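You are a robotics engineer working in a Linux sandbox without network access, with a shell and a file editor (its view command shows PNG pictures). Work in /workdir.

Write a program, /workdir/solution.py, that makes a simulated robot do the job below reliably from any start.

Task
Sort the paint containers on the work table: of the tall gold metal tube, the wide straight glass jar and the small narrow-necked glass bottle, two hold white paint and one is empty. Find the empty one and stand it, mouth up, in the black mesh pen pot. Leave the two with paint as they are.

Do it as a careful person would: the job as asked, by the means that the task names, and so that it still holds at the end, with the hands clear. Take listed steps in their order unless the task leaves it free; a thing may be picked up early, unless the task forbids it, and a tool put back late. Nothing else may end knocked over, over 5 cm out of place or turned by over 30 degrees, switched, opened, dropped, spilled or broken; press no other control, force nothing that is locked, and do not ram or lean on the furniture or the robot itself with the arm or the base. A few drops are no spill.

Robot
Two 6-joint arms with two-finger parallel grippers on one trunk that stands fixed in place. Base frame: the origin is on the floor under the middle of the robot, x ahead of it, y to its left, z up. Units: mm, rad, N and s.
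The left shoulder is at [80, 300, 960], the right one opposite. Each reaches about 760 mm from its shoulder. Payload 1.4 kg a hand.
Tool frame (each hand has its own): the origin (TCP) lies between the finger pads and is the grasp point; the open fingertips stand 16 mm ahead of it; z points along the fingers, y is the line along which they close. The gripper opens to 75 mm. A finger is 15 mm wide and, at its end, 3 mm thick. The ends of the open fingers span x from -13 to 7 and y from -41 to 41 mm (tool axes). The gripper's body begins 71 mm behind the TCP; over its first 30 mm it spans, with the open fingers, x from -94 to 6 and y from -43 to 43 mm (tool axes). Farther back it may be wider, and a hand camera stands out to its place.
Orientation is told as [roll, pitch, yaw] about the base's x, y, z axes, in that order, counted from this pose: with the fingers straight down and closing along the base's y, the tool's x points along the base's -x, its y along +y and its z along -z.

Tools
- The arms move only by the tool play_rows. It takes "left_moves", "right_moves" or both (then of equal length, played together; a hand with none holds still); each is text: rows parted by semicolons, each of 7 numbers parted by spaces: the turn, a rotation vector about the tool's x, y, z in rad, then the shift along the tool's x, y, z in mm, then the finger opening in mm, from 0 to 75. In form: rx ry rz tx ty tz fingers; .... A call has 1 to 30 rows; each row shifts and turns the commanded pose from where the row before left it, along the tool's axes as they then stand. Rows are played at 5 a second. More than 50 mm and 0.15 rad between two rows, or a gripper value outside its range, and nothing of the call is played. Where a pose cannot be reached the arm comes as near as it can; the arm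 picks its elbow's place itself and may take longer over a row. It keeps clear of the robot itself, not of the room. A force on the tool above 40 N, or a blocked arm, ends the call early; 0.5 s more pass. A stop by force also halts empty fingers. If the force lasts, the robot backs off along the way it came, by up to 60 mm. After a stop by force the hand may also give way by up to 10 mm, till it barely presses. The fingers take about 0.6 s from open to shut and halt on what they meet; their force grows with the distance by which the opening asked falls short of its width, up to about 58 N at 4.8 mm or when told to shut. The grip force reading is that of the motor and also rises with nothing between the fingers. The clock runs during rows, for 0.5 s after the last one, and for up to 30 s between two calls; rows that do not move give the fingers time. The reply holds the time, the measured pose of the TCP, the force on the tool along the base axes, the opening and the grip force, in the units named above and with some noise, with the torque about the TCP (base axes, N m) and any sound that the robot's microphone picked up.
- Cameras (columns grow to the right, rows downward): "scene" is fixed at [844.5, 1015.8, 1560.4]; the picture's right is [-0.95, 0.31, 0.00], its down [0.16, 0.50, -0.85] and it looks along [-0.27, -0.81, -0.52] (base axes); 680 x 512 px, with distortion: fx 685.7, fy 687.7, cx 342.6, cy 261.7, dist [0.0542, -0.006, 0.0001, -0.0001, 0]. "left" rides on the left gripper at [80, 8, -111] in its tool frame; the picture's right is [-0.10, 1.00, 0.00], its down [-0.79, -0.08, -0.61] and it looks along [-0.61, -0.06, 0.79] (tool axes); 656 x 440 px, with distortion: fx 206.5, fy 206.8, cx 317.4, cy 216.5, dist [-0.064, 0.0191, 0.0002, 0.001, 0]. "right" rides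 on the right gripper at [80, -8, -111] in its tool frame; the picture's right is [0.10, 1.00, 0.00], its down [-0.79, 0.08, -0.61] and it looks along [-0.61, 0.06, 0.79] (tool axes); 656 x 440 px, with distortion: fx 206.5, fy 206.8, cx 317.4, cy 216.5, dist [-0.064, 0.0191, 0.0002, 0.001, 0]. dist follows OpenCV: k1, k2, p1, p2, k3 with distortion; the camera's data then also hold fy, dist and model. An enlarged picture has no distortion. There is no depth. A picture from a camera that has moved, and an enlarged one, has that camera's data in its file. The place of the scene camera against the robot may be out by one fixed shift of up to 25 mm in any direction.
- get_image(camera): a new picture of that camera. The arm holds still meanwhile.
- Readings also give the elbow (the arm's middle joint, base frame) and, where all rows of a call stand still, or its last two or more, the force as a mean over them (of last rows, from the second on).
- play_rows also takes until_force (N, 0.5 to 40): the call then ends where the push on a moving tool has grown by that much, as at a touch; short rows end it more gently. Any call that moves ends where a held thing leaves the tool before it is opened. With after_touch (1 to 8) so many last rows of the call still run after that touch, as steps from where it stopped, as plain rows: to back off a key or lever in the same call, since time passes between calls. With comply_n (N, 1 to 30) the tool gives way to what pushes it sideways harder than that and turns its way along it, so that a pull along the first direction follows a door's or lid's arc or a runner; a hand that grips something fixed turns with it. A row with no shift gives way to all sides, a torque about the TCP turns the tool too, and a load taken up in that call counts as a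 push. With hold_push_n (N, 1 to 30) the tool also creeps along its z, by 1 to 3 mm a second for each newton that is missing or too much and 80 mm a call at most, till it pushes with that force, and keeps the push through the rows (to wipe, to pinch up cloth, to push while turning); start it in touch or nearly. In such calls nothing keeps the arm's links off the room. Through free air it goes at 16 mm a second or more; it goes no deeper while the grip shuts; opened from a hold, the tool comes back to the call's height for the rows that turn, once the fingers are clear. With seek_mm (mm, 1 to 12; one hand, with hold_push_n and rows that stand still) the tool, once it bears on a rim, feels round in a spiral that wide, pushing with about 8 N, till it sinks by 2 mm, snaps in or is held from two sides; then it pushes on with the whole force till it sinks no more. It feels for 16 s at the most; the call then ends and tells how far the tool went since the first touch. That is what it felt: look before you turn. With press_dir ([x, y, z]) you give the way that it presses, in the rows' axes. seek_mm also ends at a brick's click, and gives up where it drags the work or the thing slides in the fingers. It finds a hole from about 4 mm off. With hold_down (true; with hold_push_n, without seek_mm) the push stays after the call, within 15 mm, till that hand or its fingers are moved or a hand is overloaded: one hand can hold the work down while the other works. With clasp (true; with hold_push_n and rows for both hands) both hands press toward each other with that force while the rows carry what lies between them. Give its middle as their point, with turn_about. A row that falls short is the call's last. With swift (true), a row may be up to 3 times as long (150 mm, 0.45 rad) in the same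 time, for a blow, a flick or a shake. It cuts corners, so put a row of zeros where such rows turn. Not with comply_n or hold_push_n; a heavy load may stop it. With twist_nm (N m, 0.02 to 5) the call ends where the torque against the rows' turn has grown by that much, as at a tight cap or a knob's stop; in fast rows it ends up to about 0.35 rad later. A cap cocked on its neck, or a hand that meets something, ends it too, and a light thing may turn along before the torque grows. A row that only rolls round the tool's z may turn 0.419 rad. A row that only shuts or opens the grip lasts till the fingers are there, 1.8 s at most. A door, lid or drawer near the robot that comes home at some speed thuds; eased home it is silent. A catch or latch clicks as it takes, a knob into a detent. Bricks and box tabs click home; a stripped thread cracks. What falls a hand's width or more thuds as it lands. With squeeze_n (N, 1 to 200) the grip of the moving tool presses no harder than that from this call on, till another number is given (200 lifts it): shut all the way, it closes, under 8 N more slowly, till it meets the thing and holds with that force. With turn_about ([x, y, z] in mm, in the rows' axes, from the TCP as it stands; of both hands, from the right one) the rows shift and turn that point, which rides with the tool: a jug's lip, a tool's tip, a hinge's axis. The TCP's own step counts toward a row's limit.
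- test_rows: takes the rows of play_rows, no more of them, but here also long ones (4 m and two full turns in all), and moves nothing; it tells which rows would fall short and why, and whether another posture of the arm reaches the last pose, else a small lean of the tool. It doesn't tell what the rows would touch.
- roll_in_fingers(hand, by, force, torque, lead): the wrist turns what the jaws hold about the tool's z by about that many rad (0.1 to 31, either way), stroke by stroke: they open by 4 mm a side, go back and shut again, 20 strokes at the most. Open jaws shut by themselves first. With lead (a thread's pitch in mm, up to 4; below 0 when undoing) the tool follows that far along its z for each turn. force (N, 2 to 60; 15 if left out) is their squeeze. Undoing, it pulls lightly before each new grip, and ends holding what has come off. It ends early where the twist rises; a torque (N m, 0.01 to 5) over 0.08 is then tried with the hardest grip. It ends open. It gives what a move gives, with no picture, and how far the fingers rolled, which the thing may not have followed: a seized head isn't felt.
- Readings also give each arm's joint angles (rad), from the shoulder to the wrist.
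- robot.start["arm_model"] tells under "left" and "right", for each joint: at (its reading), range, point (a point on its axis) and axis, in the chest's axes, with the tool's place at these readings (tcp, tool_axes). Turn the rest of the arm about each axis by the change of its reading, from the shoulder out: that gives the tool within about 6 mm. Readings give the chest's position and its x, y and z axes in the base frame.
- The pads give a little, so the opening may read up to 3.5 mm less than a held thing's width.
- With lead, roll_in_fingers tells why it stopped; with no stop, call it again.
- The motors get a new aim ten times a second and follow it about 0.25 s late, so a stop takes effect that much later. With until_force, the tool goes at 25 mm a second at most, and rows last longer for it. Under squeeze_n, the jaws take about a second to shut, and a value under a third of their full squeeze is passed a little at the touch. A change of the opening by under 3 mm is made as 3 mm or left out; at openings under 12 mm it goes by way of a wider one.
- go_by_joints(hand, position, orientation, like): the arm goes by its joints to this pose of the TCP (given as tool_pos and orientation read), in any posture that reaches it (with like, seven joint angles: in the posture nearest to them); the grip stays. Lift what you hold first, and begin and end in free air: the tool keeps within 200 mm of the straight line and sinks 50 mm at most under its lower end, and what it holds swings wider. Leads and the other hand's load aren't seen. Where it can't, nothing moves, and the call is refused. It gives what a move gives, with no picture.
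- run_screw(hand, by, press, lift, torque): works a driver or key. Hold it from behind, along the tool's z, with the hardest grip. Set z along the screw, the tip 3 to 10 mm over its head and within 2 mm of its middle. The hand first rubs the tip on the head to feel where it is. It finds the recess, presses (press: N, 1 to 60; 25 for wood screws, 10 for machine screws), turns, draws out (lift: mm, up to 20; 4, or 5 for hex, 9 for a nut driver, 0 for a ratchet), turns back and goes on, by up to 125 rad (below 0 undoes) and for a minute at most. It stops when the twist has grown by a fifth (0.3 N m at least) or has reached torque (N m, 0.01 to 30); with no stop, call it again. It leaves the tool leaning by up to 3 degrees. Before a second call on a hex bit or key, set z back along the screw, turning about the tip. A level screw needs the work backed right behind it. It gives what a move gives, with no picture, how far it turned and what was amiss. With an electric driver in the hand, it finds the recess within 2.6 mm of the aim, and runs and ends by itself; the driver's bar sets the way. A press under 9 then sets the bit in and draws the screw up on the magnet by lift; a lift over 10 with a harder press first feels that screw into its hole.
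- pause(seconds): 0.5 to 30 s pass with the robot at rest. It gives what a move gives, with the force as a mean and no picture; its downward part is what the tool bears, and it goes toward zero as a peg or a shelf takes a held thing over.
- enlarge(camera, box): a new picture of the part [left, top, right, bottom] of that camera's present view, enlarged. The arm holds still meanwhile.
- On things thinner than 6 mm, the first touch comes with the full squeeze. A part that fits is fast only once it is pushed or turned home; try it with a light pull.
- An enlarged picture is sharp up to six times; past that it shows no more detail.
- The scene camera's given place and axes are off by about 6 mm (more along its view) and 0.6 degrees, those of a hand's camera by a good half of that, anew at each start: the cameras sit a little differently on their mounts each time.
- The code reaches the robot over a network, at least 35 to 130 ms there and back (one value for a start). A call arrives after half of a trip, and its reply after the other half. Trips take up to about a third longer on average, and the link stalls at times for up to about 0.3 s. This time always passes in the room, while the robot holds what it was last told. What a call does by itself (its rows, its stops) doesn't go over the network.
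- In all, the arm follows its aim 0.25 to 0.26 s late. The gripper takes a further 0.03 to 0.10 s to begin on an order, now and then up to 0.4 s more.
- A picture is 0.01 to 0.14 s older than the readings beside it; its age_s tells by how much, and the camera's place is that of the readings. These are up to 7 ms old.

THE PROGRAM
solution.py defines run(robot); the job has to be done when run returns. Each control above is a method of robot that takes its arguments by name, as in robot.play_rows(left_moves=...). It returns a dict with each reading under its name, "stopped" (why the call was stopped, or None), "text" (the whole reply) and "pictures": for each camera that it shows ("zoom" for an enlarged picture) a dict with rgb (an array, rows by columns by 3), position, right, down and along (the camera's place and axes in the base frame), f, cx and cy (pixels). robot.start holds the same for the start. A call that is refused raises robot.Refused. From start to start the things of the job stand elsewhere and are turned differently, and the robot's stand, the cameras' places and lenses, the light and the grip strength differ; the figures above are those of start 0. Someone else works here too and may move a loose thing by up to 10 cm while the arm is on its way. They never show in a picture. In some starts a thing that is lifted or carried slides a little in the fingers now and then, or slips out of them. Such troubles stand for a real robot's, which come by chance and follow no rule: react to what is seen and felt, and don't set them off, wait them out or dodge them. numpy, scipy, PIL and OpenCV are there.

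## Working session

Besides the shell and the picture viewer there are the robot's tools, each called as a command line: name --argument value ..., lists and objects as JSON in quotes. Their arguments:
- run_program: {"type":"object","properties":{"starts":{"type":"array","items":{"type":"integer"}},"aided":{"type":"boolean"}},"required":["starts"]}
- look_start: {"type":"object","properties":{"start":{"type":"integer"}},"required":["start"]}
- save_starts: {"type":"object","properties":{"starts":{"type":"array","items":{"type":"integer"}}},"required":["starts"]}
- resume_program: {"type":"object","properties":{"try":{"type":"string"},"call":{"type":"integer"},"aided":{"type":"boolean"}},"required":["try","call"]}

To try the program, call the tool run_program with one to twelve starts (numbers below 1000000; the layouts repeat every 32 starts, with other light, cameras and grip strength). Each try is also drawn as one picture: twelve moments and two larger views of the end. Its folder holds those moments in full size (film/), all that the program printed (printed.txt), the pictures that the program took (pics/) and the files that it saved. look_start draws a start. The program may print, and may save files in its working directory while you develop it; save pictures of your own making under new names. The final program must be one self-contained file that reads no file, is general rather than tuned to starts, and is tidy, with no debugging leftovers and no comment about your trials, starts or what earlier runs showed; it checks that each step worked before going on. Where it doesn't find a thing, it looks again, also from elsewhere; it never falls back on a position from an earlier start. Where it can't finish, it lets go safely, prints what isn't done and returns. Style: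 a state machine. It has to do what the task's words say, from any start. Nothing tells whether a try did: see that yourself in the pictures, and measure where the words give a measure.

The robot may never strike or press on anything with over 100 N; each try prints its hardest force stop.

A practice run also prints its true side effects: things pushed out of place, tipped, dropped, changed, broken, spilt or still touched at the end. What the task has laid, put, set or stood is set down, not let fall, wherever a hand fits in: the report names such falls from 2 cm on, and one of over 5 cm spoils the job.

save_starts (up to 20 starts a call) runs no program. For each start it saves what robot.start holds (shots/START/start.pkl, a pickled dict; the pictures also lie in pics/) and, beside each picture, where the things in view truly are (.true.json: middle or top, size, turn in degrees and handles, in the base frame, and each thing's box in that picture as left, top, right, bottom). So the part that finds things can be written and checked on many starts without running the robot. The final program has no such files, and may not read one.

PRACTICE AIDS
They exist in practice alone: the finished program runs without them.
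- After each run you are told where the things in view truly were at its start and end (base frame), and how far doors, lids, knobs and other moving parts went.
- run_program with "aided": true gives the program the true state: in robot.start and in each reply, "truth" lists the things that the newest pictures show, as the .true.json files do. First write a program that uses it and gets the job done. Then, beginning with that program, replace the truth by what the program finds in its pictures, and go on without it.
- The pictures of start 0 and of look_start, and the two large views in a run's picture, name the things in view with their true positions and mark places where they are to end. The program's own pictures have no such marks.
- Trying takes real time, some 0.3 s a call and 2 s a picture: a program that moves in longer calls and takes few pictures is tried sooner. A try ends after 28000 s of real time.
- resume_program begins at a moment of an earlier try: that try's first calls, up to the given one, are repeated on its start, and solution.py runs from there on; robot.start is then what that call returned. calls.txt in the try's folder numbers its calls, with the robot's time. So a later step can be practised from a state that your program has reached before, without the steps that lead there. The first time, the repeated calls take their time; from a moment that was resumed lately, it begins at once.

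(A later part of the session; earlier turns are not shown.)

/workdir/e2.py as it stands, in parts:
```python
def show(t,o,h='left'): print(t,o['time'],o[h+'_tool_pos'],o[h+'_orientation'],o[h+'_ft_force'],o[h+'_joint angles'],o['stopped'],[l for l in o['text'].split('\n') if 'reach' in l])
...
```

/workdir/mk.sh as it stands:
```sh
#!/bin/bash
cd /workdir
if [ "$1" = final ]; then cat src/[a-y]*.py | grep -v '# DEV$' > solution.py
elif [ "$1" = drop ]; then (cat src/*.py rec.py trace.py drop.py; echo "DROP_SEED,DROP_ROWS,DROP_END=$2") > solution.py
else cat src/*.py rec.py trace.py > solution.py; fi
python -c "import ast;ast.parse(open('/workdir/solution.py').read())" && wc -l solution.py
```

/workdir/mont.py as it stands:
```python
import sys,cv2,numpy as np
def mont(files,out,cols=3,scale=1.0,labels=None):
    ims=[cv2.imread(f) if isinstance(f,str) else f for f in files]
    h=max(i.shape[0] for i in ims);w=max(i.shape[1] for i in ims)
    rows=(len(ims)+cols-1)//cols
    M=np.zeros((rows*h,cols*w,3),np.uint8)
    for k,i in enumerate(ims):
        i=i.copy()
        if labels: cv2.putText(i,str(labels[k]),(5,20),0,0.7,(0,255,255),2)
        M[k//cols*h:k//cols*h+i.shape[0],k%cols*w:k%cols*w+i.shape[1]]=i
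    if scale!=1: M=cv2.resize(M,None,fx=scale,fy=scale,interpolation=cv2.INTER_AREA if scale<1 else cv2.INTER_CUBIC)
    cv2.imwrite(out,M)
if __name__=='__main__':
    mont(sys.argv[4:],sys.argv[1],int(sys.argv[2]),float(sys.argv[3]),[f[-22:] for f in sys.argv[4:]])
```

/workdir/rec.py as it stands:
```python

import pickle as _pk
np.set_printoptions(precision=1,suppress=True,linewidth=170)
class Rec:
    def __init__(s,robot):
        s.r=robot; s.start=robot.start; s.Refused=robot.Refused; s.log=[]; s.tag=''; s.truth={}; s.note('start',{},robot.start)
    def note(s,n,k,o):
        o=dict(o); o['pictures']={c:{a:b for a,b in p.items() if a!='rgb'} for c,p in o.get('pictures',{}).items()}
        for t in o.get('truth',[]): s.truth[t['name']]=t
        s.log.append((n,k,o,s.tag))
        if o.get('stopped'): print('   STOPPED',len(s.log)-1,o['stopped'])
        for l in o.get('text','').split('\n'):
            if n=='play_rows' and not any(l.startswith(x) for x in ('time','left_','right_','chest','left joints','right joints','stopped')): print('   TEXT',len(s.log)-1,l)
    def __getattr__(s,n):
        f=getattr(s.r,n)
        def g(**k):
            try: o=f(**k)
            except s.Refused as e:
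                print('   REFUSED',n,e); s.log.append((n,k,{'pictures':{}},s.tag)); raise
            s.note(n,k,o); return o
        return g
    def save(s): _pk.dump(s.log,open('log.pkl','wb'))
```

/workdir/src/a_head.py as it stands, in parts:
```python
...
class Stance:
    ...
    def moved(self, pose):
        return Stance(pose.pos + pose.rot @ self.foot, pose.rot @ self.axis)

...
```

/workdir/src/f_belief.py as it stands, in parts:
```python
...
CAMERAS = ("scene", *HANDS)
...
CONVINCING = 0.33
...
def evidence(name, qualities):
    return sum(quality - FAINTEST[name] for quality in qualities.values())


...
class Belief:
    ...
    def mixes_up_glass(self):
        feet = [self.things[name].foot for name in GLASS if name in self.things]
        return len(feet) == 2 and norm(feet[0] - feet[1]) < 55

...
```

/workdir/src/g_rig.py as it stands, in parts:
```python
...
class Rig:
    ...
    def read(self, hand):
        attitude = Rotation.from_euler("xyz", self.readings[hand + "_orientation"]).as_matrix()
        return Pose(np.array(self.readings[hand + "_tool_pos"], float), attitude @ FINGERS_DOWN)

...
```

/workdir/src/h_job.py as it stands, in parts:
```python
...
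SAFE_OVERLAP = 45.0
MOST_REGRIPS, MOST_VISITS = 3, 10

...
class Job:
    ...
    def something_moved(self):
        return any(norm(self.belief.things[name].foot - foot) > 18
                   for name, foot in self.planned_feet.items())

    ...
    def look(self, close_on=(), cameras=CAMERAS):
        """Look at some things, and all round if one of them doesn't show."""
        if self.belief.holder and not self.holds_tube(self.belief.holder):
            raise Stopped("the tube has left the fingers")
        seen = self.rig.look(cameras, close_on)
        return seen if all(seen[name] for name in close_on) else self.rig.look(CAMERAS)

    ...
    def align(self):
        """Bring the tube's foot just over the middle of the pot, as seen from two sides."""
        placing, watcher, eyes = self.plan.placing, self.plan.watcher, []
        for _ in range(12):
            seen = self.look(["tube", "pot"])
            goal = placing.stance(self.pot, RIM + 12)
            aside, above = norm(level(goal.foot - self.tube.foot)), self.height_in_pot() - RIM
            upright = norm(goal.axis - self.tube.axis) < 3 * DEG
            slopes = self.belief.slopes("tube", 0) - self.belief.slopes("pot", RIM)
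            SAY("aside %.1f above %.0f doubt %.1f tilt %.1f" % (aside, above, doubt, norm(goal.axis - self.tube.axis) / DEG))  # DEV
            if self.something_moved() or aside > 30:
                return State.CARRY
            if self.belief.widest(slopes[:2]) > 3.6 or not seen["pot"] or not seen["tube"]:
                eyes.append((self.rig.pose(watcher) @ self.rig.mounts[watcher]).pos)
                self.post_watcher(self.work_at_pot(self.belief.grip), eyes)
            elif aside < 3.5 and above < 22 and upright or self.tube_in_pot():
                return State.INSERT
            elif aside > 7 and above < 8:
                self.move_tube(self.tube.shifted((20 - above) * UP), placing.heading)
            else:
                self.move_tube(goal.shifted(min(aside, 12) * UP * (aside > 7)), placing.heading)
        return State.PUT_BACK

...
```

```bash
cd /workdir && sed -i 's/(aside, above, doubt, norm(goal.axis/(aside, above, self.belief.widest(slopes[:2]), norm(goal.axis/' src/h_job.py && grep -n '# DEV$' src/[a-y]*.py | cut -c1-190; cp bak/final_v2.py solution.py; cut -c1-200 runs/021_start133/detail.txt
```

```text
src/f_belief.py:133:            NOTE(name, view, seen, miss, surprise)  # DEV
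src/f_belief.py:154:        NOTE2({(n, c): 1 / (1 + (x / 12) ** 2) for n, c, x in zip(names, cameras, left_over.reshape(-1, 6).sum(axis=1))})  # DEV
src/f_belief.py:221:                    NOTE3(name, foot, trial_seen[name], seen[name])  # DEV
src/g_rig.py:106:        LOOKED(self, views, seen)  # DEV
src/h_job.py:46:                ENTER(self, state)  # DEV
src/h_job.py:312:            SAY("aside %.1f above %.0f doubt %.1f tilt %.1f" % (aside, above, self.belief.widest(slopes[:2]), norm(goal.axis - self.tube.axis) / DEG))  # DEV
== RAISE call 0 t 0.0
== SURVEY call 2 t 3.1
   PLACE tube [710.  -3. 760.] s7l6r7 was -
   PLACE tube [714.   1. 760.] s7l6r7 was s7l6r7
   PLACE bottle [539. -39. 760.] s5l7r9 was -
   PLACE bottle [541. -40. 760.] s5l7r9 was s5l7r9
   PLACE jar [543.  70. 760.] s7l9r8 was -
   PLACE pot [ 711. -110.  760.] s4l3r4 was -
  L0 c7 | t s7l6r7 705 -12 (9 -7) z-0 t0 (-0 t0) | b s5l7r9 536 -44 (6 -0) | j s7l9r8 539 66 (6 -1) | p s4l3r4 711 -110 (9 -7)
== PLAN call 7 t 7.6
== APPROACH call 8 t 15.6 right h170 p10 lean 0
  L1 c12 | t s7l5r7 701 -7 (5 -2) z-0 t0 (-0 t0) | b s5l5r9 532 -42 (2 2) | j s7r8   536 70 (3 3) | p s4l6r6 708 -106 (6 -3)
  L2 c16 | t s8l5r7 701 -8 (5 -3) z-1 t0 (-1 t0) | b s5l4   531 -44 (1 0) | j s7r6   534 70 (1 3) | p s4l6r8 706 -106 (4 -3)
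  L3 c20 | t s8l6r7 701 -5 (5 -0) z-0 t0 (-0 t0) | b s5l4   530 -44 (0 0) | j s7     534 72 (1 5) | p s4l6r7 706 -104 (4 -1)
== REACH call 20 t 22.9
  L4 c24 | t r7s8   700 -5 (4 -0) z-0 t0 (-0 t0) | b s4     530 -44 (-0 0) | j s5     534 72 (1 5) | p r7s5   706 -104 (4 -1)
  L5 c27 | t r7s8   700 -5 (4 0) z-0 t0 (-0 t0) | b s4     529 -43 (-1 1) | j s5     535 72 (2 5) | p r5s3   706 -103 (4 0)
   PLACE pot [770. -87. 760.] r6 was s2
  L6 c30 | t r7s8   700 -4 (4 1) z0 t0 (0 t0) | b s4     530 -43 (-0 1) | j s5     535 73 (2 6) | p r6     770 -87 (68 16)
== PLAN call 31 t 31.9
== APPROACH call 32 t 34.3 right h170 p15 lean 10
  L7 c36 | t s7l5r7 702 -2 (6 3) z0 t0 (0 t0) | b s5l7   532 -42 (2 2) | j s7r4   537 73 (4 6) | p s4l6r8 708 -100 (6 3)
== PLAN call 36 t 35.5
== APPROACH call 37 t 38.0 right h170 p10 lean 0
  L8 c41 | t s7l5r7 701 -2 (5 3) z0 t0 (0 t0) | b s5l7   532 -43 (2 1) | j s7l3   537 72 (4 5) | p s4l6   708 -101 (6 2)
== REACH call 41 t 39.2
  L9 c44 | t r7s8   701 -2 (5 3) z0 t0 (0 t0) | b s4     532 -43 (2 1) | j s5     537 72 (4 5) | p r6s5   708 -101 (6 2)
  L10 c48 | t r7s8   701 -1 (5 4) z1 t0 (1 t0) | b s4     531 -42 (1 2) | j s5     536 72 (3 5) | p r6s4   708 -100 (6 3)
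   PLACE pot [767. -82. 760.] r6 was s2
  L11 c51 | t r7s7   702 -1 (6 4) z1 t0 (1 t0) | b s4     531 -42 (1 2) | j s5     537 73 (4 6) | p r6     767 -82 (65 21)
== PLAN call 52 t 49.4
== APPROACH call 53 t 51.3 right h170 p15 lean 10
  L12 c57 | t s7l5r7 703 0 (7 5) z1 t0 (1 t0) | b s5l7   534 -41 (4 3) | j s7l4r4 539 73 (6 6) | p s3l6r8 710 -97 (8 6)
== PLAN call 57 t 52.5
== APPROACH call 58 t 55.1 right h170 p10 lean 0
  L13 c62 | t s8l5r7 703 0 (7 5) z1 t0 (1 t0) | b s5l9   535 -42 (5 2) | j s7l4   539 73 (6 6) | p s4l5   710 -98 (8 5)
== REACH call 62 t 56.3
  L14 c65 | t r7s8   703 0 (7 5) z1 t0 (1 t0) | b s4     534 -42 (4 2) | j s5     539 73 (6 6) | p r6s5   710 -98 (8 5)
  L15 c69 | t r7s8   703 1 (7 6) z1 t0 (1 t0) | b s4     533 -41 (3 3) | j s5     539 73 (6 6) | p r6s3   710 -98 (8 5)
   PLACE pot [781. -77. 760.] r6 was s2
   PLACE pot [782. -75. 760.] r6 was r6
  L16 c72 | t r7s8   703 2 (7 7) z2 t0 (2 t0) | b s4     533 -40 (3 4) | j s5     539 74 (6 7) | p r6     782 -75 (80 28)
== PLAN call 73 t 66.3
== APPROACH call 74 t 68.3 right h170 p10 lean 10
   PLACE pot [711. -96. 760.] s4l5r7 was l5r7
  L17 c78 | t s7l5r7 703 2 (7 7) z1 t0 (1 t0) | b s5l7   535 -40 (5 4) | j s7     539 74 (6 7) | p s4l5r7 710 -96 (8 7)
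== PLAN call 78 t 69.3
== APPROACH call 79 t 72.2 right h170 p10 lean 0
  L18 c83 | t s8l5r7 703 2 (7 7) z1 t0 (1 t0) | b s5l5   535 -41 (5 3) | j s7     539 74 (6 7) | p s4l6r7 711 -96 (9 7)
== REACH call 83 t 73.2
  L19 c87 | t r7s8   703 3 (7 8) z2 t0 (2 t0) | b s4     534 -40 (4 4) | j s5     539 75 (6 8) | p r6s3   710 -96 (8 7)
  L20 c90 | t r7s8   703 3 (7 8) z2 t0 (2 t0) | b s4     534 -40 (4 4) | j s5     539 75 (6 8) | p s2     710 -96 (8 7)
== GRASP call 90 t 78.2
== LIFT call 92 t 81.4
  L21 c98 | t s7l6r5 701 3 (6 9) z26 t1 (1 t1) | b s5l4   534 -41 (4 3) | j s5     538 74 (5 7) | p s4l6   709 -95 (7 8) ov 35
== CARRY call 98 t 85.3
  L22 c102 | t s7l8r5 696 -1 (7 7) z66 t0 (0 t0) | b s5l6   534 -41 (4 3) | j s7     539 74 (6 7) | p s4l5   709 -96 (7 7) ov 33
  L23 c106 | t s6l9r6 642 -30 (8 4) z180 t1 (1 t1) | b s5l6   535 -42 (5 2) | j s7     539 74 (6 7) | p s5l6   709 -97 (7 6) ov 36
  L24 c110 | t s8l9r6 654 -109 (8 3) z192 t1 (2 t2) | b s5l6   535 -42 (5 2) | j s7     539 74 (6 7) | p s5l6   710 -98 (8 5) ov 37
  L25 c114 | t s8l8r6 713 -95 (9 2) z139 t1 (-4 t1) | b s5l6   535 -42 (5 2) | j s7     539 74 (6 7) | p s4l5   710 -99 (8 4) ov 29
== ALIGN call 114 t 96.4 right h170 p10 lean 0
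  L26 c117 | t s8l9r6 712 -94 (8 3) z142 t1 (-1 t1) | b s5l4   534 -43 (4 1) | j s4     539 74 (6 7) | p s5l6   710 -99 (8 4) ov 31
```

```bash
cd /workdir && sed -n 40,90p rep.py; cat dev.py | head -30; ls; grep -l "PLACE" runs/0{0[5-9],1[0-9]}_*/detail.txt 2>/dev/null | wc -l; python - <<'EOF'
import glob,re
# relocations after the survey in all traced runs, with the error against the truth
for f in sorted(glob.glob('/workdir/runs/*/detail.txt')):
    L=open(f).read().split('\n'); st=''
    for i,l in enumerate(L):
        if l.startswith('=='): st=l.split()[1]
        if 'PLACE' in l and not (i<14 and st=='SURVEY'):
            nxt=next((x for x in L[i:] if x.startswith('  L')),'')
            n=l.split()[1][0]
            part=[p for p in nxt.split('|') if p.strip().startswith(n+' ')]
            print(f.split('/')[-2],st,l.strip(),'->',part[0].strip() if part else '')
EOF
```

```text
            if f0==0 and f1>0 and B.holder:
                st=B.things['tube'];B.let_go(Stance(level(st.foot)+(TABLE+2)*UP),doubt_of((10.,10.,2.),4*DEG))
            B.hand_moved(h,pose)
            if f0>0 and f1==0 and 36<op<58: B.take_hold(h)
        if kind=='look':
            balls=np.vstack([balls_at(h,[B.pose(h)]) for h in HANDS]);V=[]
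            for c,p,f in d: V.append(View(c,pic_of(p,f),tab.get(c),balls));tab[c]=V[-1].table
            if hook: hook(nl,B,V,T)
            t0=time.time();B,seen=B.updated(V);tt+=time.time()-t0;line='  L%d %s c%d'%(nl,tag[:3],i)
            for n,st in B.things.items():
                c=st.at(HEIGHT[n]/2);line+=' | %s %-6s %.0f %.0f'%(n[0],Q(seen[n]),*c[:2])
                if n in T: e=(c-T[n]['centre']);line+=' (%.0f %.0f)'%tuple(e[:2]);worst[n[0]]=max(worst.get(n[0],0),round(norm(e[:2])))
                if n=='tube': line+=' z%.0f t%.0f'%(st.foot[2]-TABLE,st.tilt/DEG)+(' (%.0f t%.0f)'%(e[2],T[n]['tilt']) if n in T else '')
            if B.holder: line+=' ov %.0f'%dot(B.grip.at(210.),B.grip.axis)
            out.append(line)
            if nl in show:
                for v,(c,p,f) in zip(V,d):
                    im=(255*(cv2.imread(f)/255.)**.7).astype(np.uint8);v.place(B.corrected(c,v.given))
                    for n,st in B.things.items(): draw(im,v,n,st)
                    ims.append(im);lab.append('L%d %s'%(nl,c))
            nl+=1
            if nl>upto: break
    if ims: mont(ims,'v/rep.png',3,.85,lab)
    return ('\n'.join(out)+'\n' if verbose else '')+'%s err %s | %.1fs/look | %s'%(run,' '.join(k+str(v) for k,v in sorted(worst.items())),tt/nl,', '.join(places))
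def _r(a): return replay(*a)
if __name__=='__main__':
    a=sys.argv[1:];v='-v' in a;show=();upto=999
    if v: a.remove('-v')
    if '-s' in a: k=a.index('-s');show=[int(x) for x in a[k+1].split(',')];del a[k:k+2]
    if '-u' in a: k=a.index('-u');upto=int(a[k+1]);del a[k:k+2]
    runs=sorted(os.path.basename(d) for p in a for d in glob.glob('/workdir/runs/'+p))
    from multiprocessing import Pool
    cv2.setNumThreads(1)
    with Pool(2) as P:
        for s in P.imap(_r,[(r,v,show,None,upto) for r in runs]): print(s,flush=True)
import json,pickle,glob,os,sys,time,numpy as np,cv2
np.set_printoptions(precision=2,suppress=True,linewidth=170)
def build(): return ''.join(open(f).read() for f in sorted(glob.glob('/workdir/src/*.py')))
open('/workdir/sol_dev.py','w').write(build())
from sol_dev import *
NAMES={'metal tube vase':'tube','pen pot':'pot','small cylinder vase':'jar','bud vase':'bottle'}
def truth(s):
    t={}
    for c in ['scene','left','right']:
        for th in json.load(open(f'/workdir/shots/{s%32}/pics/000_{c}.true.json'))['things']:
            if th['name'] in NAMES: t[NAMES[th['name']]]=Stance(np.array([*th['centre'][:2],760.]))
    return t
an1.py
an2.py
an3.py
an4.py
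bak
data.py
dev.py
drop.py
e1.py
e2.py
e3.py
explib.py
lint.py
mk.sh
mont.py
moved.py
pics
rec.py
rep.py
runs
sheet.py
shots
showlog.py
slides.py
sol_dev.py
solution.py
src
start0
summ.py
t_cal.py
t_col.py
t_det.py
t_fit.py
t_lie.py
t_move.py
t_ov.py
t_plan.py
t_rep.py
t_res.py
t_shift.py
t_zoom.py
tab.py
trace.py
v
wrap.py
104
007_start0 LIFT PLACE pot [719. -46. 760.] {'left': np.float64(0.47), 'right': np.float64(0.88)} was {'right': np.float64(0.88)} -> p l4r8   659 8 (6 -7) ov 60
008_start12 REACH PLACE jar [679. 328. 760.] l6s7 was s7 -> j l6s7   581 336 (1 9)
008_start13 SURVEY PLACE bottle [ 465. -166.  760.] s9l9r9 was s9 -> b s9l9r9 500 -185 (-1 -5)
008_start13 SURVEY PLACE pot [761. -26. 760.] s6l3r3 was r3 -> p s6l3r3 770 -33 (-2 -4)
008_start13 SURVEY PLACE pot [789. -39. 760.] s6l5r4 was s6r4 -> p s6l5r4 767 -30 (-5 -1)
008_start2 VERIFY PLACE tube [753.   1. 760.] s7l6r6 was l6r6 -> t s7l6r6 726 28 (-11 -1) z1 t0 (-3 t0)
008_start2 VERIFY PLACE tube [702.  55. 760.] s7l6r6 was s7l6r6 -> t s7l6r6 726 28 (-11 -1) z1 t0 (-3 t0)
008_start36 VERIFY PLACE tube [629.   3. 760.] s6l6r6 was s6r6 -> t s6l6r6 612 19 (-1 0) z1 t0 (-3 t0)
008_start8 INSERT PLACE jar [528. 195. 760.] r8 was - -> j s6r8   506 152 (5 -9)
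008_start8 INSERT PLACE jar [501. 108. 760.] s6r8 was r8 -> j s6r8   506 152 (5 -9)
009_start15 VERIFY PLACE tube [742. 102. 760.] s6l6r7 was l6r7 -> t s6l6r7 743 97 (5 1) z1 t0 (-3 t0)
009_start16 APPROACH PLACE jar [643. 329. 760.] l4r6 was s5r3 -> j l4r6   728 358 (205 35)
009_start19 VERIFY PLACE bottle [ 523. -175.  760.] s8l9 was l9 -> b s8l9   524 -178 (3 1)
009_start21 REACH PLACE tube [515. 132. 760.] l8s8 was s8 -> t l8s8   518 126 (-2 3) z0 t0 (0 t0)
009_start21 VERIFY PLACE tube [745.  23. 760.] s6l6r5 was s6l6 -> t s6l6r5 751 37 (-1 -1) z1 t0 (-3 t0)
009_start22 APPROACH PLACE jar [500. 358. 760.] s8l6r4 was s8r4 -> j s8l6r4 467 362 (9 17)
009_start22 INSERT PLACE pot [610.  14. 760.] s7l6r5 was s7r5 -> p s7l6r5 603 22 (4 -4) ov 56
009_start28 LIFT PLACE pot [637. -38. 760.] s5r8 was s5r8 -> p s5r8   637 -37 (2 -3) ov 43
009_start28 VERIFY PLACE tube [651. -10. 760.] s6l4r6 was l4r5 -> t s6l4r6 644 -34 (4 -2) z1 t0 (-3 t0)
010_start37 REACH PLACE pot [704. -97. 760.] r5s6 was s6 -> p r5s6   705 -97 (3 6)
010_start37 VERIFY PLACE tube [699. -99. 760.] s6l5r7 was l5r7 -> t s6l5r7 699 -100 (-2 4) z1 t0 (-3 t0)
010_start38 VERIFY PLACE tube [ 716. -162.  760.] s6l6r7 was l6r6 -> t s6l6r7 716 -162 (-5 -7) z1 t0 (-3 t0)
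010_start41 VERIFY PLACE tube [688.  29. 760.] s6l6r7 was l6r7 -> t s6l6r7 688 29 (-3 -2) z2 t0 (-2 t0)
010_start45 VERIFY PLACE tube [724.  -6. 760.] s7l6r6 was l6r6 -> t s7l6r6 724 -6 (2 -1) z1 t0 (-3 t0)
012_start42 LIFT PLACE pot [694. -53. 760.] s7l5r5 was s7l5 -> p s7l5r5 694 -53 (4 -0) ov 46
012_start54 REACH PLACE pot [597.  28. 760.] l6s6 was s6 -> p l6s6   597 28 (-2 2)
015_start10 LIFT PLACE pot [689. -52. 760.] s5l5r5 was s5l5 -> p s5l5r5 689 -52 (-1 1) ov 43
015_start5 REACH PLACE pot [711. -94. 760.] r5s5 was s5 -> p r5s5   711 -94 (9 9)
016_start57 VERIFY PLACE tube [666. -37. 760.] s7l5r7 was l5r7 -> t s7l5r7 666 -36 (6 6) z1 t1 (-3 t0)
017_start10 LIFT PLACE pot [691. -52. 760.] s5l5r5 was s5l5 -> p s5l5r5 690 -52 (0 1) ov 43
017_start15 SURVEY PLACE pot [746.  95. 760.] s5l4r5 was l4r5 -> p s5l4r5 746 95 (3 -1)
018_start69 REACH PLACE pot [ 705. -102.  760.] r5s8 was s8 -> p r5s8   705 -102 (3 1)
018_start70 ALIGN PLACE pot [ 712. -154.  760.] s6l4 was s6 -> p s6l4   712 -153 (-2 -1) ov 32
018_start75 VERIFY PLACE tube [600. -35. 760.] s6l5r7 was l5r7 -> t s6l5r7 600 -35 (-10 1) z2 t0 (-2 t0)
021_start133 REACH PLACE pot [770. -87. 760.] r6 was s2 -> p r6     770 -87 (68 16)
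021_start133 REACH PLACE pot [767. -82. 760.] r6 was s2 -> p r6     767 -82 (65 21)
021_start133 REACH PLACE pot [781. -77. 760.] r6 was s2 -> p r6     782 -75 (80 28)
021_start133 REACH PLACE pot [782. -75. 760.] r6 was r6 -> p r6     782 -75 (80 28)
021_start133 APPROACH PLACE pot [711. -96. 760.] s4l5r7 was l5r7 -> p s4l5r7 710 -96 (8 7)
```

```bash
cd /workdir && cp -r src bak/src_05 && cat moved.py && sed -n 195,226p src/f_belief.py && grep -n -A7 'def look' src/h_job.py
```

```text
from dev import *
for d in sorted(glob.glob('/workdir/runs/*')):
    if not os.path.exists(d+'/log.pkl'): continue
    L=pickle.load(open(d+'/log.pkl','rb'));last={};held=False
    for i,e in enumerate(L):
        o=e[2];tag=e[3] if len(e)>3 else ''
        if e[0]=='play_rows' and any(isinstance(v,str) and v.split()[-1] in('0','0.00000','0.0') for v in e[1].values()): held=True
        for t in o.get('truth',[]):
            n=t['name'];c=np.array(t['centre'])
            if n in last and norm(c[:2]-last[n][0][:2])>12 and not(n=='metal tube vase' and held): print(d[14:],n,last[n][1],i,tag,last[n][0],c)
            last[n]=(c,i)
            after = deepcopy(before)
            seen = after.absorb(views)
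            return after, seen, sum(evidence(name, seen[name]) - 0.2 * after.vacancies(name, views)
                                    for name in RADIUS)

        self.age()
        before = self
        after, seen, score = outcome(before)
        for name in RADIUS:
            plain_to_see = name in GLASS and max(seen[name].values(), default=0) > 0.55
            if plain_to_see or name == "tube" and self.holder:
                continue
            area, known, reach = WORK_AREA, after.things.get(name), np.inf
            if known:
                reach = 45 if name in GLASS and not after.vacancies(name, views) else 135
                area = known.foot[:2, None] + np.array([-reach, reach])
            to_beat = score + 0.2
            missing = [view for view in views if view.camera not in seen[name]]
            for foot in after.other_places(name, missing, area):
                moved = deepcopy(before)
                moved.put(name, Stance(foot), ON_TABLE)
                trial, trial_seen, trial_score = outcome(moved)
                foot = level(trial.things[name].foot) + TABLE * UP
                too_far = known and norm(foot - known.foot) > reach + 10
                if (trial_score > to_beat and evidence(name, trial_seen[name]) > CONVINCING
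                        and not trial.mixes_up_glass() and not too_far):
                    NOTE3(name, foot, trial_seen[name], seen[name])  # DEV
                    moved.put(name, Stance(foot), ON_TABLE)
                    before, after, seen = moved, trial, trial_seen
                    score = to_beat = trial_score
        return after, seen
107:    def look(self, close_on=(), cameras=CAMERAS):
108-        """Look at some things, and all round if one of them doesn't show."""
109-        if self.belief.holder and not self.holds_tube(self.belief.holder):
110-            raise Stopped("the tube has left the fingers")
111-        seen = self.rig.look(cameras, close_on)
112-        return seen if all(seen[name] for name in close_on) else self.rig.look(CAMERAS)
113-
114-    # ------------------------------------------------------------ moves
```

```bash
cd /workdir && cat t_move.py; python moved.py | tail -20; python rep.py -s 6 -u 6 021_start133
```

```text
"""pretend that a thing was moved just before a look: the belief has it elsewhere than it is"""
from rep import *
import copy
def one(run):
    rng=np.random.default_rng(abs(hash(run))%1000+SEED);tab={};res=[];nl=0;pend=[]
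    for kind,tag,i,d,T in events(run):
        if kind=='start': B=Belief({'scene':Lens(pic_of(d['pictures']['scene'],f'/workdir/runs/{run}/pics/000_scene.png')).given,**{h:pose_of(d,h) for h in HANDS}})
        if kind=='move':
            h,pose,f0,f1,op=d
            for b in [B]+[p[0] for p in pend]:
                if f0==0 and f1>0 and b.holder:
                    st=b.things['tube'];b.let_go(Stance(level(st.foot)+(TABLE+2)*UP),doubt_of((10.,10.,2.),4*DEG))
                b.hand_moved(h,pose)
                if f0>0 and f1==0 and 36<op<58: b.take_hold(h)
        if kind=='look':
            balls=np.vstack([balls_at(h,[B.pose(h)]) for h in HANDS]);V=[]
            for c,p,f in d: V.append(View(c,pic_of(p,f),tab.get(c),balls));tab[c]=V[-1].table
            if nl and tag in('APPROACH','CARRY','ALIGN','REACH') and rng.random()<.5:
                n='pot' if tag in('CARRY','ALIGN') else 'tube' if tag=='REACH' or rng.random()<.7 else 'pot'
                if GL: n=rng.choice(GLASS)
                for _ in range(50):
                    r,a=rng.uniform(15,100),rng.uniform(0,6.28);dl=r*np.array([np.cos(a),np.sin(a),0])
                    if all(norm(level(B.things[n].foot+dl-s.foot))>RADIUS[n]+RADIUS[m]+5 for m,s in B.things.items() if m!=n): break
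                b=copy.deepcopy(B);b.things[n]=b.things[n].shifted(dl);pend.append([b,n,r,tag,nl,[]])
            B,seen=B.updated(V)
            for p in pend:
                p[0],s=p[0].updated(V)
                e=lambda m: norm((p[0].things[m].foot-p[0].things['tube' if m=='pot' else 'pot'].foot)-(B.things[m].foot-B.things['tube' if m=='pot' else 'pot'].foot))
                p[5].append((round(e(p[1])),Q(s[p[1]])))
            for p in pend[:]:
                if p[5][-1][0]<4 or len(p[5])>2: pend.remove(p);res.append((run[9:],*p[1:]))
            nl+=1
    return res
SEED=int(sys.argv[1]);GL=sys.argv[2]=='g'
if __name__=='__main__':
    runs=sorted(os.path.basename(d) for p in sys.argv[3:] for d in glob.glob('/workdir/runs/'+p))
    from multiprocessing import Pool
    cv2.setNumThreads(1);n=ok=0
    with Pool(2) as P:
        for R in P.imap(one,runs):
            for r in R:
                n+=1
                if len(r[-1])==1: ok+=1
                else: print(r[0],r[1],round(r[2]),*r[3:],flush=True)
    print(ok,'of',n,'at first look')
018_start77 long-stemmed rose 62 63 RELEASE [1370.  -68.  780.] [1345.    9.  783.]
018_start77 long-stemmed rose 63 63 RELEASE [1345.    9.  783.] [1341. -144.  782.]
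018_start77 long-stemmed rose 63 63 RELEASE [1341. -144.  782.] [1370.  -68.  780.]
018_start77 long-stemmed rose 63 64 RELEASE [1370.  -68.  780.] [1345.    9.  783.]
018_start77 long-stemmed rose 64 64 RELEASE [1345.    9.  783.] [1341. -144.  782.]
018_start77 long-stemmed rose 64 64 RELEASE [1341. -144.  782.] [1370.  -68.  780.]
018_start77 long-stemmed rose 64 65 RELEASE [1370.  -68.  780.] [1345.    9.  783.]
018_start77 long-stemmed rose 65 65 RELEASE [1345.    9.  783.] [1341. -144.  782.]
018_start77 long-stemmed rose 65 65 RELEASE [1341. -144.  782.] [1370.  -68.  780.]
018_start79 long-stemmed rose 64 64 INSERT [1395.   59.  783.] [1420.  -18.  780.]
018_start79 long-stemmed rose 64 65 INSERT [1420.  -18.  780.] [1395.   59.  783.]
018_start79 long-stemmed rose 66 66 INSERT [1395.   59.  783.] [1420.  -18.  780.]
018_start79 long-stemmed rose 66 67 INSERT [1420.  -18.  780.] [1395.   59.  783.]
018_start79 long-stemmed rose 67 67 INSERT [1395.   59.  783.] [1420.  -18.  780.]
018_start79 long-stemmed rose 67 68 RELEASE [1420.  -18.  780.] [1395.   59.  783.]
018_start79 long-stemmed rose 68 68 RELEASE [1395.   59.  783.] [1420.  -18.  780.]
018_start79 long-stemmed rose 68 69 RELEASE [1420.  -18.  780.] [1395.   59.  783.]
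018_start79 long-stemmed rose 69 69 RELEASE [1395.   59.  783.] [1420.  -18.  780.]
018_start79 long-stemmed rose 69 70 RELEASE [1420.  -18.  780.] [1395.   59.  783.]
018_start79 long-stemmed rose 70 70 RELEASE [1395.   59.  783.] [1420.  -18.  780.]
021_start133 err b6 j7 p70 t11 | 0.8s/look | L6:p r6<s2
```

View /workdir/v/rep.png

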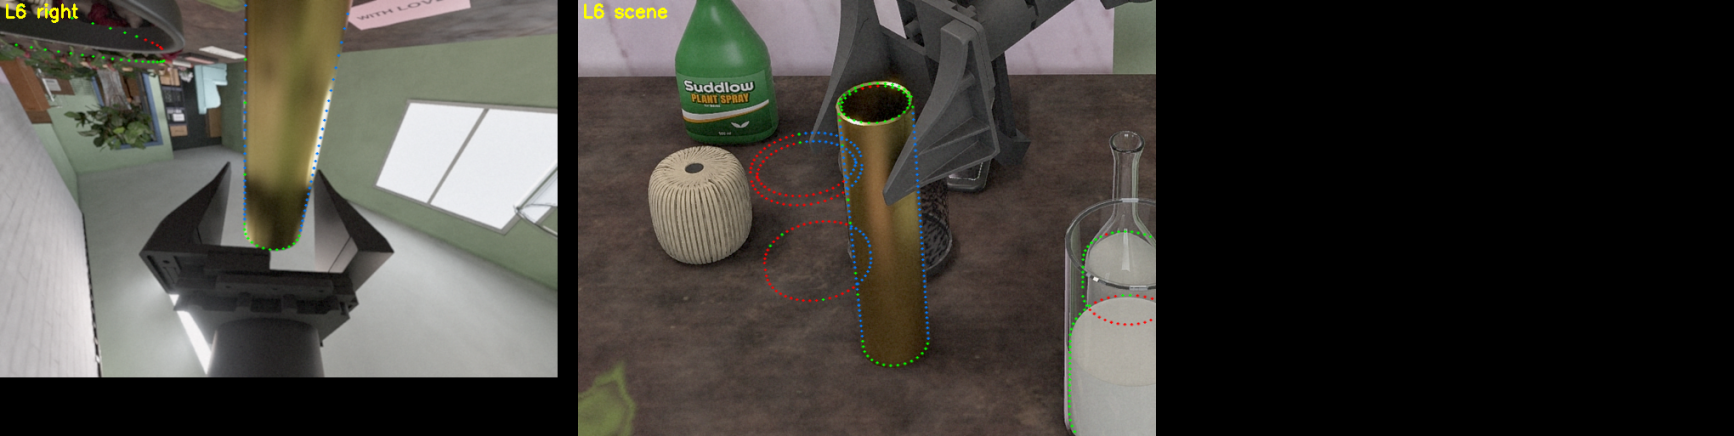

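```bash
cd /workdir && python moved.py | grep -v rose | tail -8; export PYTHONHASHSEED=1; (time python t_move.py 1 t '018_*' '016_*') 2>&1 | tail -14 > /tmp/before.txt; cat /tmp/before.txt
python - <<'EOF'
def sub(f,a,b):
    s=open(f).read(); assert s.count(a)==1,(f,a); open(f,'w').write(s.replace(a,b))
sub('src/f_belief.py',
"""                if (trial_score > to_beat and evidence(name, trial_seen[name]) > CONVINCING
                        and not trial.mixes_up_glass() and not too_far):
""",
"""                one_against_another = seen[name] and len(trial_seen[name]) < 2
                if (trial_score > to_beat and evidence(name, trial_seen[name]) > CONVINCING
                        and not (too_far or one_against_another or trial.mixes_up_glass())):
""")
sub('src/h_job.py',
'''        """Look at some things, and all round if one of them doesn't show."""
''',
'''        """Look at some things, and all round if one of them doesn't show or any seems moved."""
''')
sub('src/h_job.py',
"""        seen = self.rig.look(cameras, close_on)
        return seen if all(seen[name] for name in close_on) else self.rig.look(CAMERAS)
""",
"""        before = self.belief
        seen = self.rig.look(cameras, close_on)
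        if close_on and self.something_moved():
            self.rig.belief = before
        elif all(seen[name] for name in close_on):
            return seen
        return self.rig.look(CAMERAS)
""")
sub('src/h_job.py',"MOST_REGRIPS, MOST_VISITS = 3, 10","MOST_REGRIPS, MOST_VISITS = 3, 14")
EOF
python rep.py 021_start133
```

```text
006_start36 pen pot 29 30 hover [609.  25. 809.] [646.  11. 809.]
008_start13 pen pot 38 39 CARRY [710. -10. 809.] [772. -29. 809.]
015_start15 pen pot 43 44 CARRY [731.  96. 809.] [775. 100. 809.]
56 tube 38 APPROACH 1 [(32, 's5l7r9'), (22, 's6l9r9'), (3, 'l9s9')]
64 tube 30 REACH 4 [(4, 'l8s8'), (4, 'l8s7'), (1, 's8l6r8')]
67 pot 29 CARRY 7 [(29, '-'), (1, 's5l5')]
70 tube 43 REACH 5 [(43, 'r2s5'), (2, 's6l8r6')]
78 pot 72 CARRY 7 [(6, 's5l4'), (3, 's5l3')]
120 of 125 at first look

real	2m49.180s
user	5m17.719s
sys	0m8.208s
021_start133 err b6 j8 p11 t11 | 0.6s/look | 
```

```bash
cd /workdir && export PYTHONHASHSEED=1; python t_move.py 1 t '018_*' '016_*' 2>&1 | tail -14; ./mk.sh
```

```text
56 tube 38 APPROACH 1 [(32, 's5l7r9'), (22, 's6l9r9'), (3, 'l9s9')]
64 tube 30 REACH 4 [(4, 'l8s8'), (4, 'l8s7'), (1, 's8l6r8')]
67 pot 29 CARRY 7 [(29, '-'), (1, 's5l5')]
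70 tube 43 REACH 5 [(43, 'r2s5'), (2, 's6l8r6')]
78 pot 72 CARRY 7 [(6, 's5l4'), (3, 's5l3')]
120 of 125 at first look
1482 solution.py
```

run_program --starts '[133,165,197,114]' --aided true

```text
start 133: the program ran to its end; ended at 69 s after 84 calls; force stops 0; side effects: none; picture: runs/022_start133/film.png
truly, at the start (base frame, mm): metal tube vase middle [696.0, -5.0, 865.0], turned 80.0 degrees; pen pot middle [702.0, -103.0, 809.0], turned -80.0 degrees; bud vase middle [530.0, -44.0, 835.0], turned -166.0 degrees; small cylinder vase middle [533.0, 67.0, 837.0], turned 175.0 degrees; stapler arm middle [650.0, -251.0, 801.0], turned to -0.0 degrees (shut 0.0, open 9.0); stapler middle [650.0, -250.0, 776.0], turned -96.0 degrees; message card middle [720.0, 220.0, 760.0], its own corners [[779.0, 264.0, 760.0], [653.0, 251.0, 760.0], [661.0, 176.0, 760.0], [787.0, 189.0, 760.0]], 100% lying open; tape dispenser middle [740.0, -250.0, 796.0], turned -80.0 degrees
truly, at the end (base frame, mm): metal tube vase middle [712.0, -101.0, 869.0], turned 53.0 degrees; pen pot middle [702.0, -103.0, 809.0], turned -80.0 degrees; bud vase middle [530.0, -44.0, 835.0], turned -166.0 degrees; small cylinder vase middle [533.0, 67.0, 837.0], turned 175.0 degrees; stapler arm middle [650.0, -251.0, 801.0], turned to -0.0 degrees (shut 0.0, open 9.0); message card middle [720.0, 220.0, 760.0], its own corners [[779.0, 264.0, 760.0], [653.0, 251.0, 760.0], [661.0, 176.0, 760.0], [787.0, 189.0, 760.0]], 100% lying open; stapler middle [650.0, -250.0, 776.0], turned -96.0 degrees
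truly, parts that move: stapler arm turns from 0 (shut) to 9 (open) degrees: -0 at the start, -0 to -0 on the way, -0 at the end; small spray bottle trigger turns from 0 (shut) to 20 (open) degrees: -0 at the start, -0 to -0 on the way, -0 at the end
Done: the empty tube stands mouth up in the pen pot.
RAI SUR PLA APP REA GRA LIF CAR ALI INS REL VER

start 165: the program ran to its end; ended at 68 s after 82 calls; force stops 0; side effects: none; picture: runs/022_start165/film.png
truly, at the start (base frame, mm): metal tube vase middle [696.0, -5.0, 865.0], turned 80.0 degrees; pen pot middle [702.0, -103.0, 809.0], turned -80.0 degrees; bud vase middle [530.0, -44.0, 835.0], turned -166.0 degrees; small cylinder vase middle [533.0, 67.0, 837.0], turned 175.0 degrees; stapler arm middle [650.0, -251.0, 801.0], turned to -0.0 degrees (shut 0.0, open 9.0); stapler middle [650.0, -250.0, 776.0], turned -96.0 degrees; message card middle [720.0, 220.0, 760.0], its own corners [[779.0, 264.0, 760.0], [653.0, 251.0, 760.0], [661.0, 176.0, 760.0], [787.0, 189.0, 760.0]], 100% lying open; tape dispenser middle [740.0, -250.0, 796.0], turned -80.0 degrees
truly, at the end (base frame, mm): metal tube vase middle [707.0, -102.0, 869.0], turned 47.0 degrees; pen pot middle [702.0, -103.0, 809.0], turned -80.0 degrees; bud vase middle [530.0, -44.0, 835.0], turned -166.0 degrees; small cylinder vase middle [533.0, 67.0, 837.0], turned 175.0 degrees; stapler arm middle [650.0, -251.0, 801.0], turned to -0.0 degrees (shut 0.0, open 9.0); message card middle [720.0, 220.0, 760.0], its own corners [[779.0, 264.0, 760.0], [653.0, 251.0, 760.0], [661.0, 176.0, 760.0], [787.0, 189.0, 760.0]], 100% lying open; stapler middle [650.0, -250.0, 776.0], turned -96.0 degrees
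truly, parts that move: stapler arm turns from 0 (shut) to 9 (open) degrees: -0 at the start, -0 to -0 on the way, -0 at the end; small spray bottle trigger turns from 0 (shut) to 20 (open) degrees: -0 at the start, -0 to -0 on the way, -0 at the end
Done: the empty tube stands mouth up in the pen pot.
RAI SUR PLA APP REA GRA LIF CAR ALI INS REL VER

start 197: the program ran to its end; ended at 75 s after 86 calls; force stops 0; side effects: none; picture: runs/022_start197/film.png
truly, at the start (base frame, mm): metal tube vase middle [696.0, -5.0, 865.0], turned 80.0 degrees; pen pot middle [702.0, -103.0, 809.0], turned -80.0 degrees; bud vase middle [530.0, -44.0, 835.0], turned -166.0 degrees; small cylinder vase middle [533.0, 67.0, 837.0], turned 175.0 degrees; stapler arm middle [650.0, -251.0, 801.0], turned to -0.0 degrees (shut 0.0, open 9.0); stapler middle [650.0, -250.0, 776.0], turned -96.0 degrees; message card middle [720.0, 220.0, 760.0], its own corners [[779.0, 264.0, 760.0], [653.0, 251.0, 760.0], [661.0, 176.0, 760.0], [787.0, 189.0, 760.0]], 100% lying open; tape dispenser middle [740.0, -250.0, 796.0], turned -80.0 degrees
truly, at the end (base frame, mm): metal tube vase middle [707.0, -99.0, 869.0], turned 53.0 degrees; pen pot middle [702.0, -103.0, 809.0], turned -80.0 degrees; bud vase middle [530.0, -44.0, 835.0], turned -166.0 degrees; small cylinder vase middle [533.0, 67.0, 837.0], turned 175.0 degrees; stapler arm middle [650.0, -251.0, 801.0], turned to -0.0 degrees (shut 0.0, open 9.0); message card middle [720.0, 220.0, 760.0], its own corners [[779.0, 264.0, 760.0], [653.0, 251.0, 760.0], [661.0, 176.0, 760.0], [787.0, 189.0, 760.0]], 100% lying open; stapler middle [650.0, -250.0, 776.0], turned -96.0 degrees
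truly, parts that move: stapler arm turns from 0 (shut) to 9 (open) degrees: -0 at the start, -0 to -0 on the way, -0 at the end; small spray bottle trigger turns from 0 (shut) to 20 (open) degrees: -0 at the start, -0 to -0 on the way, -0 at the end
Done: the empty tube stands mouth up in the pen pot.
RAI SUR PLA APP REA GRA LIF CAR ALI INS REL VER

start 114: the program ran to its end; ended at 71 s after 73 calls; force stops 0; side effects: none; picture: runs/022_start114/film.png
truly, at the start (base frame, mm): metal tube vase middle [609.0, 173.0, 865.0], turned 9.0 degrees; pen pot middle [624.0, -79.0, 809.0], turned -69.0 degrees; bud vase middle [484.0, -113.0, 835.0], turned 116.0 degrees; small cylinder vase middle [506.0, 158.0, 837.0], turned 43.0 degrees; stapler arm middle [650.0, -251.0, 801.0], turned to -0.0 degrees (shut 0.0, open 9.0); stapler middle [650.0, -250.0, 776.0], turned -96.0 degrees; message card middle [720.0, 220.0, 760.0], its own corners [[779.0, 264.0, 760.0], [653.0, 251.0, 760.0], [661.0, 176.0, 760.0], [787.0, 189.0, 760.0]], 100% lying open; tape dispenser middle [740.0, -250.0, 796.0], turned -80.0 degrees
truly, at the end (base frame, mm): metal tube vase middle [632.0, -85.0, 869.0], turned 28.0 degrees; pen pot middle [624.0, -79.0, 809.0], turned -69.0 degrees; bud vase middle [484.0, -113.0, 835.0], turned 116.0 degrees; small cylinder vase middle [506.0, 158.0, 837.0], turned 43.0 degrees; stapler arm middle [650.0, -251.0, 801.0], turned to -0.0 degrees (shut 0.0, open 9.0); stapler middle [650.0, -250.0, 776.0], turned -96.0 degrees; tape dispenser middle [740.0, -250.0, 796.0], turned -80.0 degrees; small spray bottle middle [880.0, -270.0, 872.0], turned -180.0 degrees; ball of twine middle [860.0, -120.0, 795.0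], turned -90.0 degrees; small spray bottle trigger middle [911.0, -270.0, 940.0], turned to -0.0 degrees (shut 0.0, open 20.0)
truly, parts that move: stapler arm turns from 0 (shut) to 9 (open) degrees: -0 at the start, -0 to -0 on the way, -0 at the end; small spray bottle trigger turns from 0 (shut) to 20 (open) degrees: -0 at the start, -0 to -0 on the way, -0 at the end
Done: the empty tube stands mouth up in the pen pot.
RAI SUR PLA APP REA GRA LIF CAR ALI INS REL VER
```

```bash
cd /workdir && ./mk.sh final && python lint.py && cp solution.py bak/final_v3.py && cp -r src bak/src_06 && grep -n -i 'truth\|DEV\b\|open(\|pickle\|SAY\|NOTE[0-9(]' solution.py; diff bak/final_v2.py solution.py
```

```text
1421 solution.py
100 longest; blank runs: 0
909a910
>                 one_against_another = seen[name] and len(trial_seen[name]) < 2
911c912
<                         and not trial.mixes_up_glass() and not too_far):
---
>                         and not (too_far or one_against_another or trial.mixes_up_glass())):
1029c1030
< MOST_REGRIPS, MOST_VISITS = 3, 10
---
> MOST_REGRIPS, MOST_VISITS = 3, 14
1128c1129
<         """Look at some things, and all round if one of them doesn't show."""
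---
>         """Look at some things, and all round if one of them doesn't show or any seems moved."""
1130a1132
>         before = self.belief
1132c1134,1138
<         return seen if all(seen[name] for name in close_on) else self.rig.look(CAMERAS)
---
>         if close_on and self.something_moved():
>             self.rig.belief = before
>         elif all(seen[name] for name in close_on):
>             return seen
>         return self.rig.look(CAMERAS)
```

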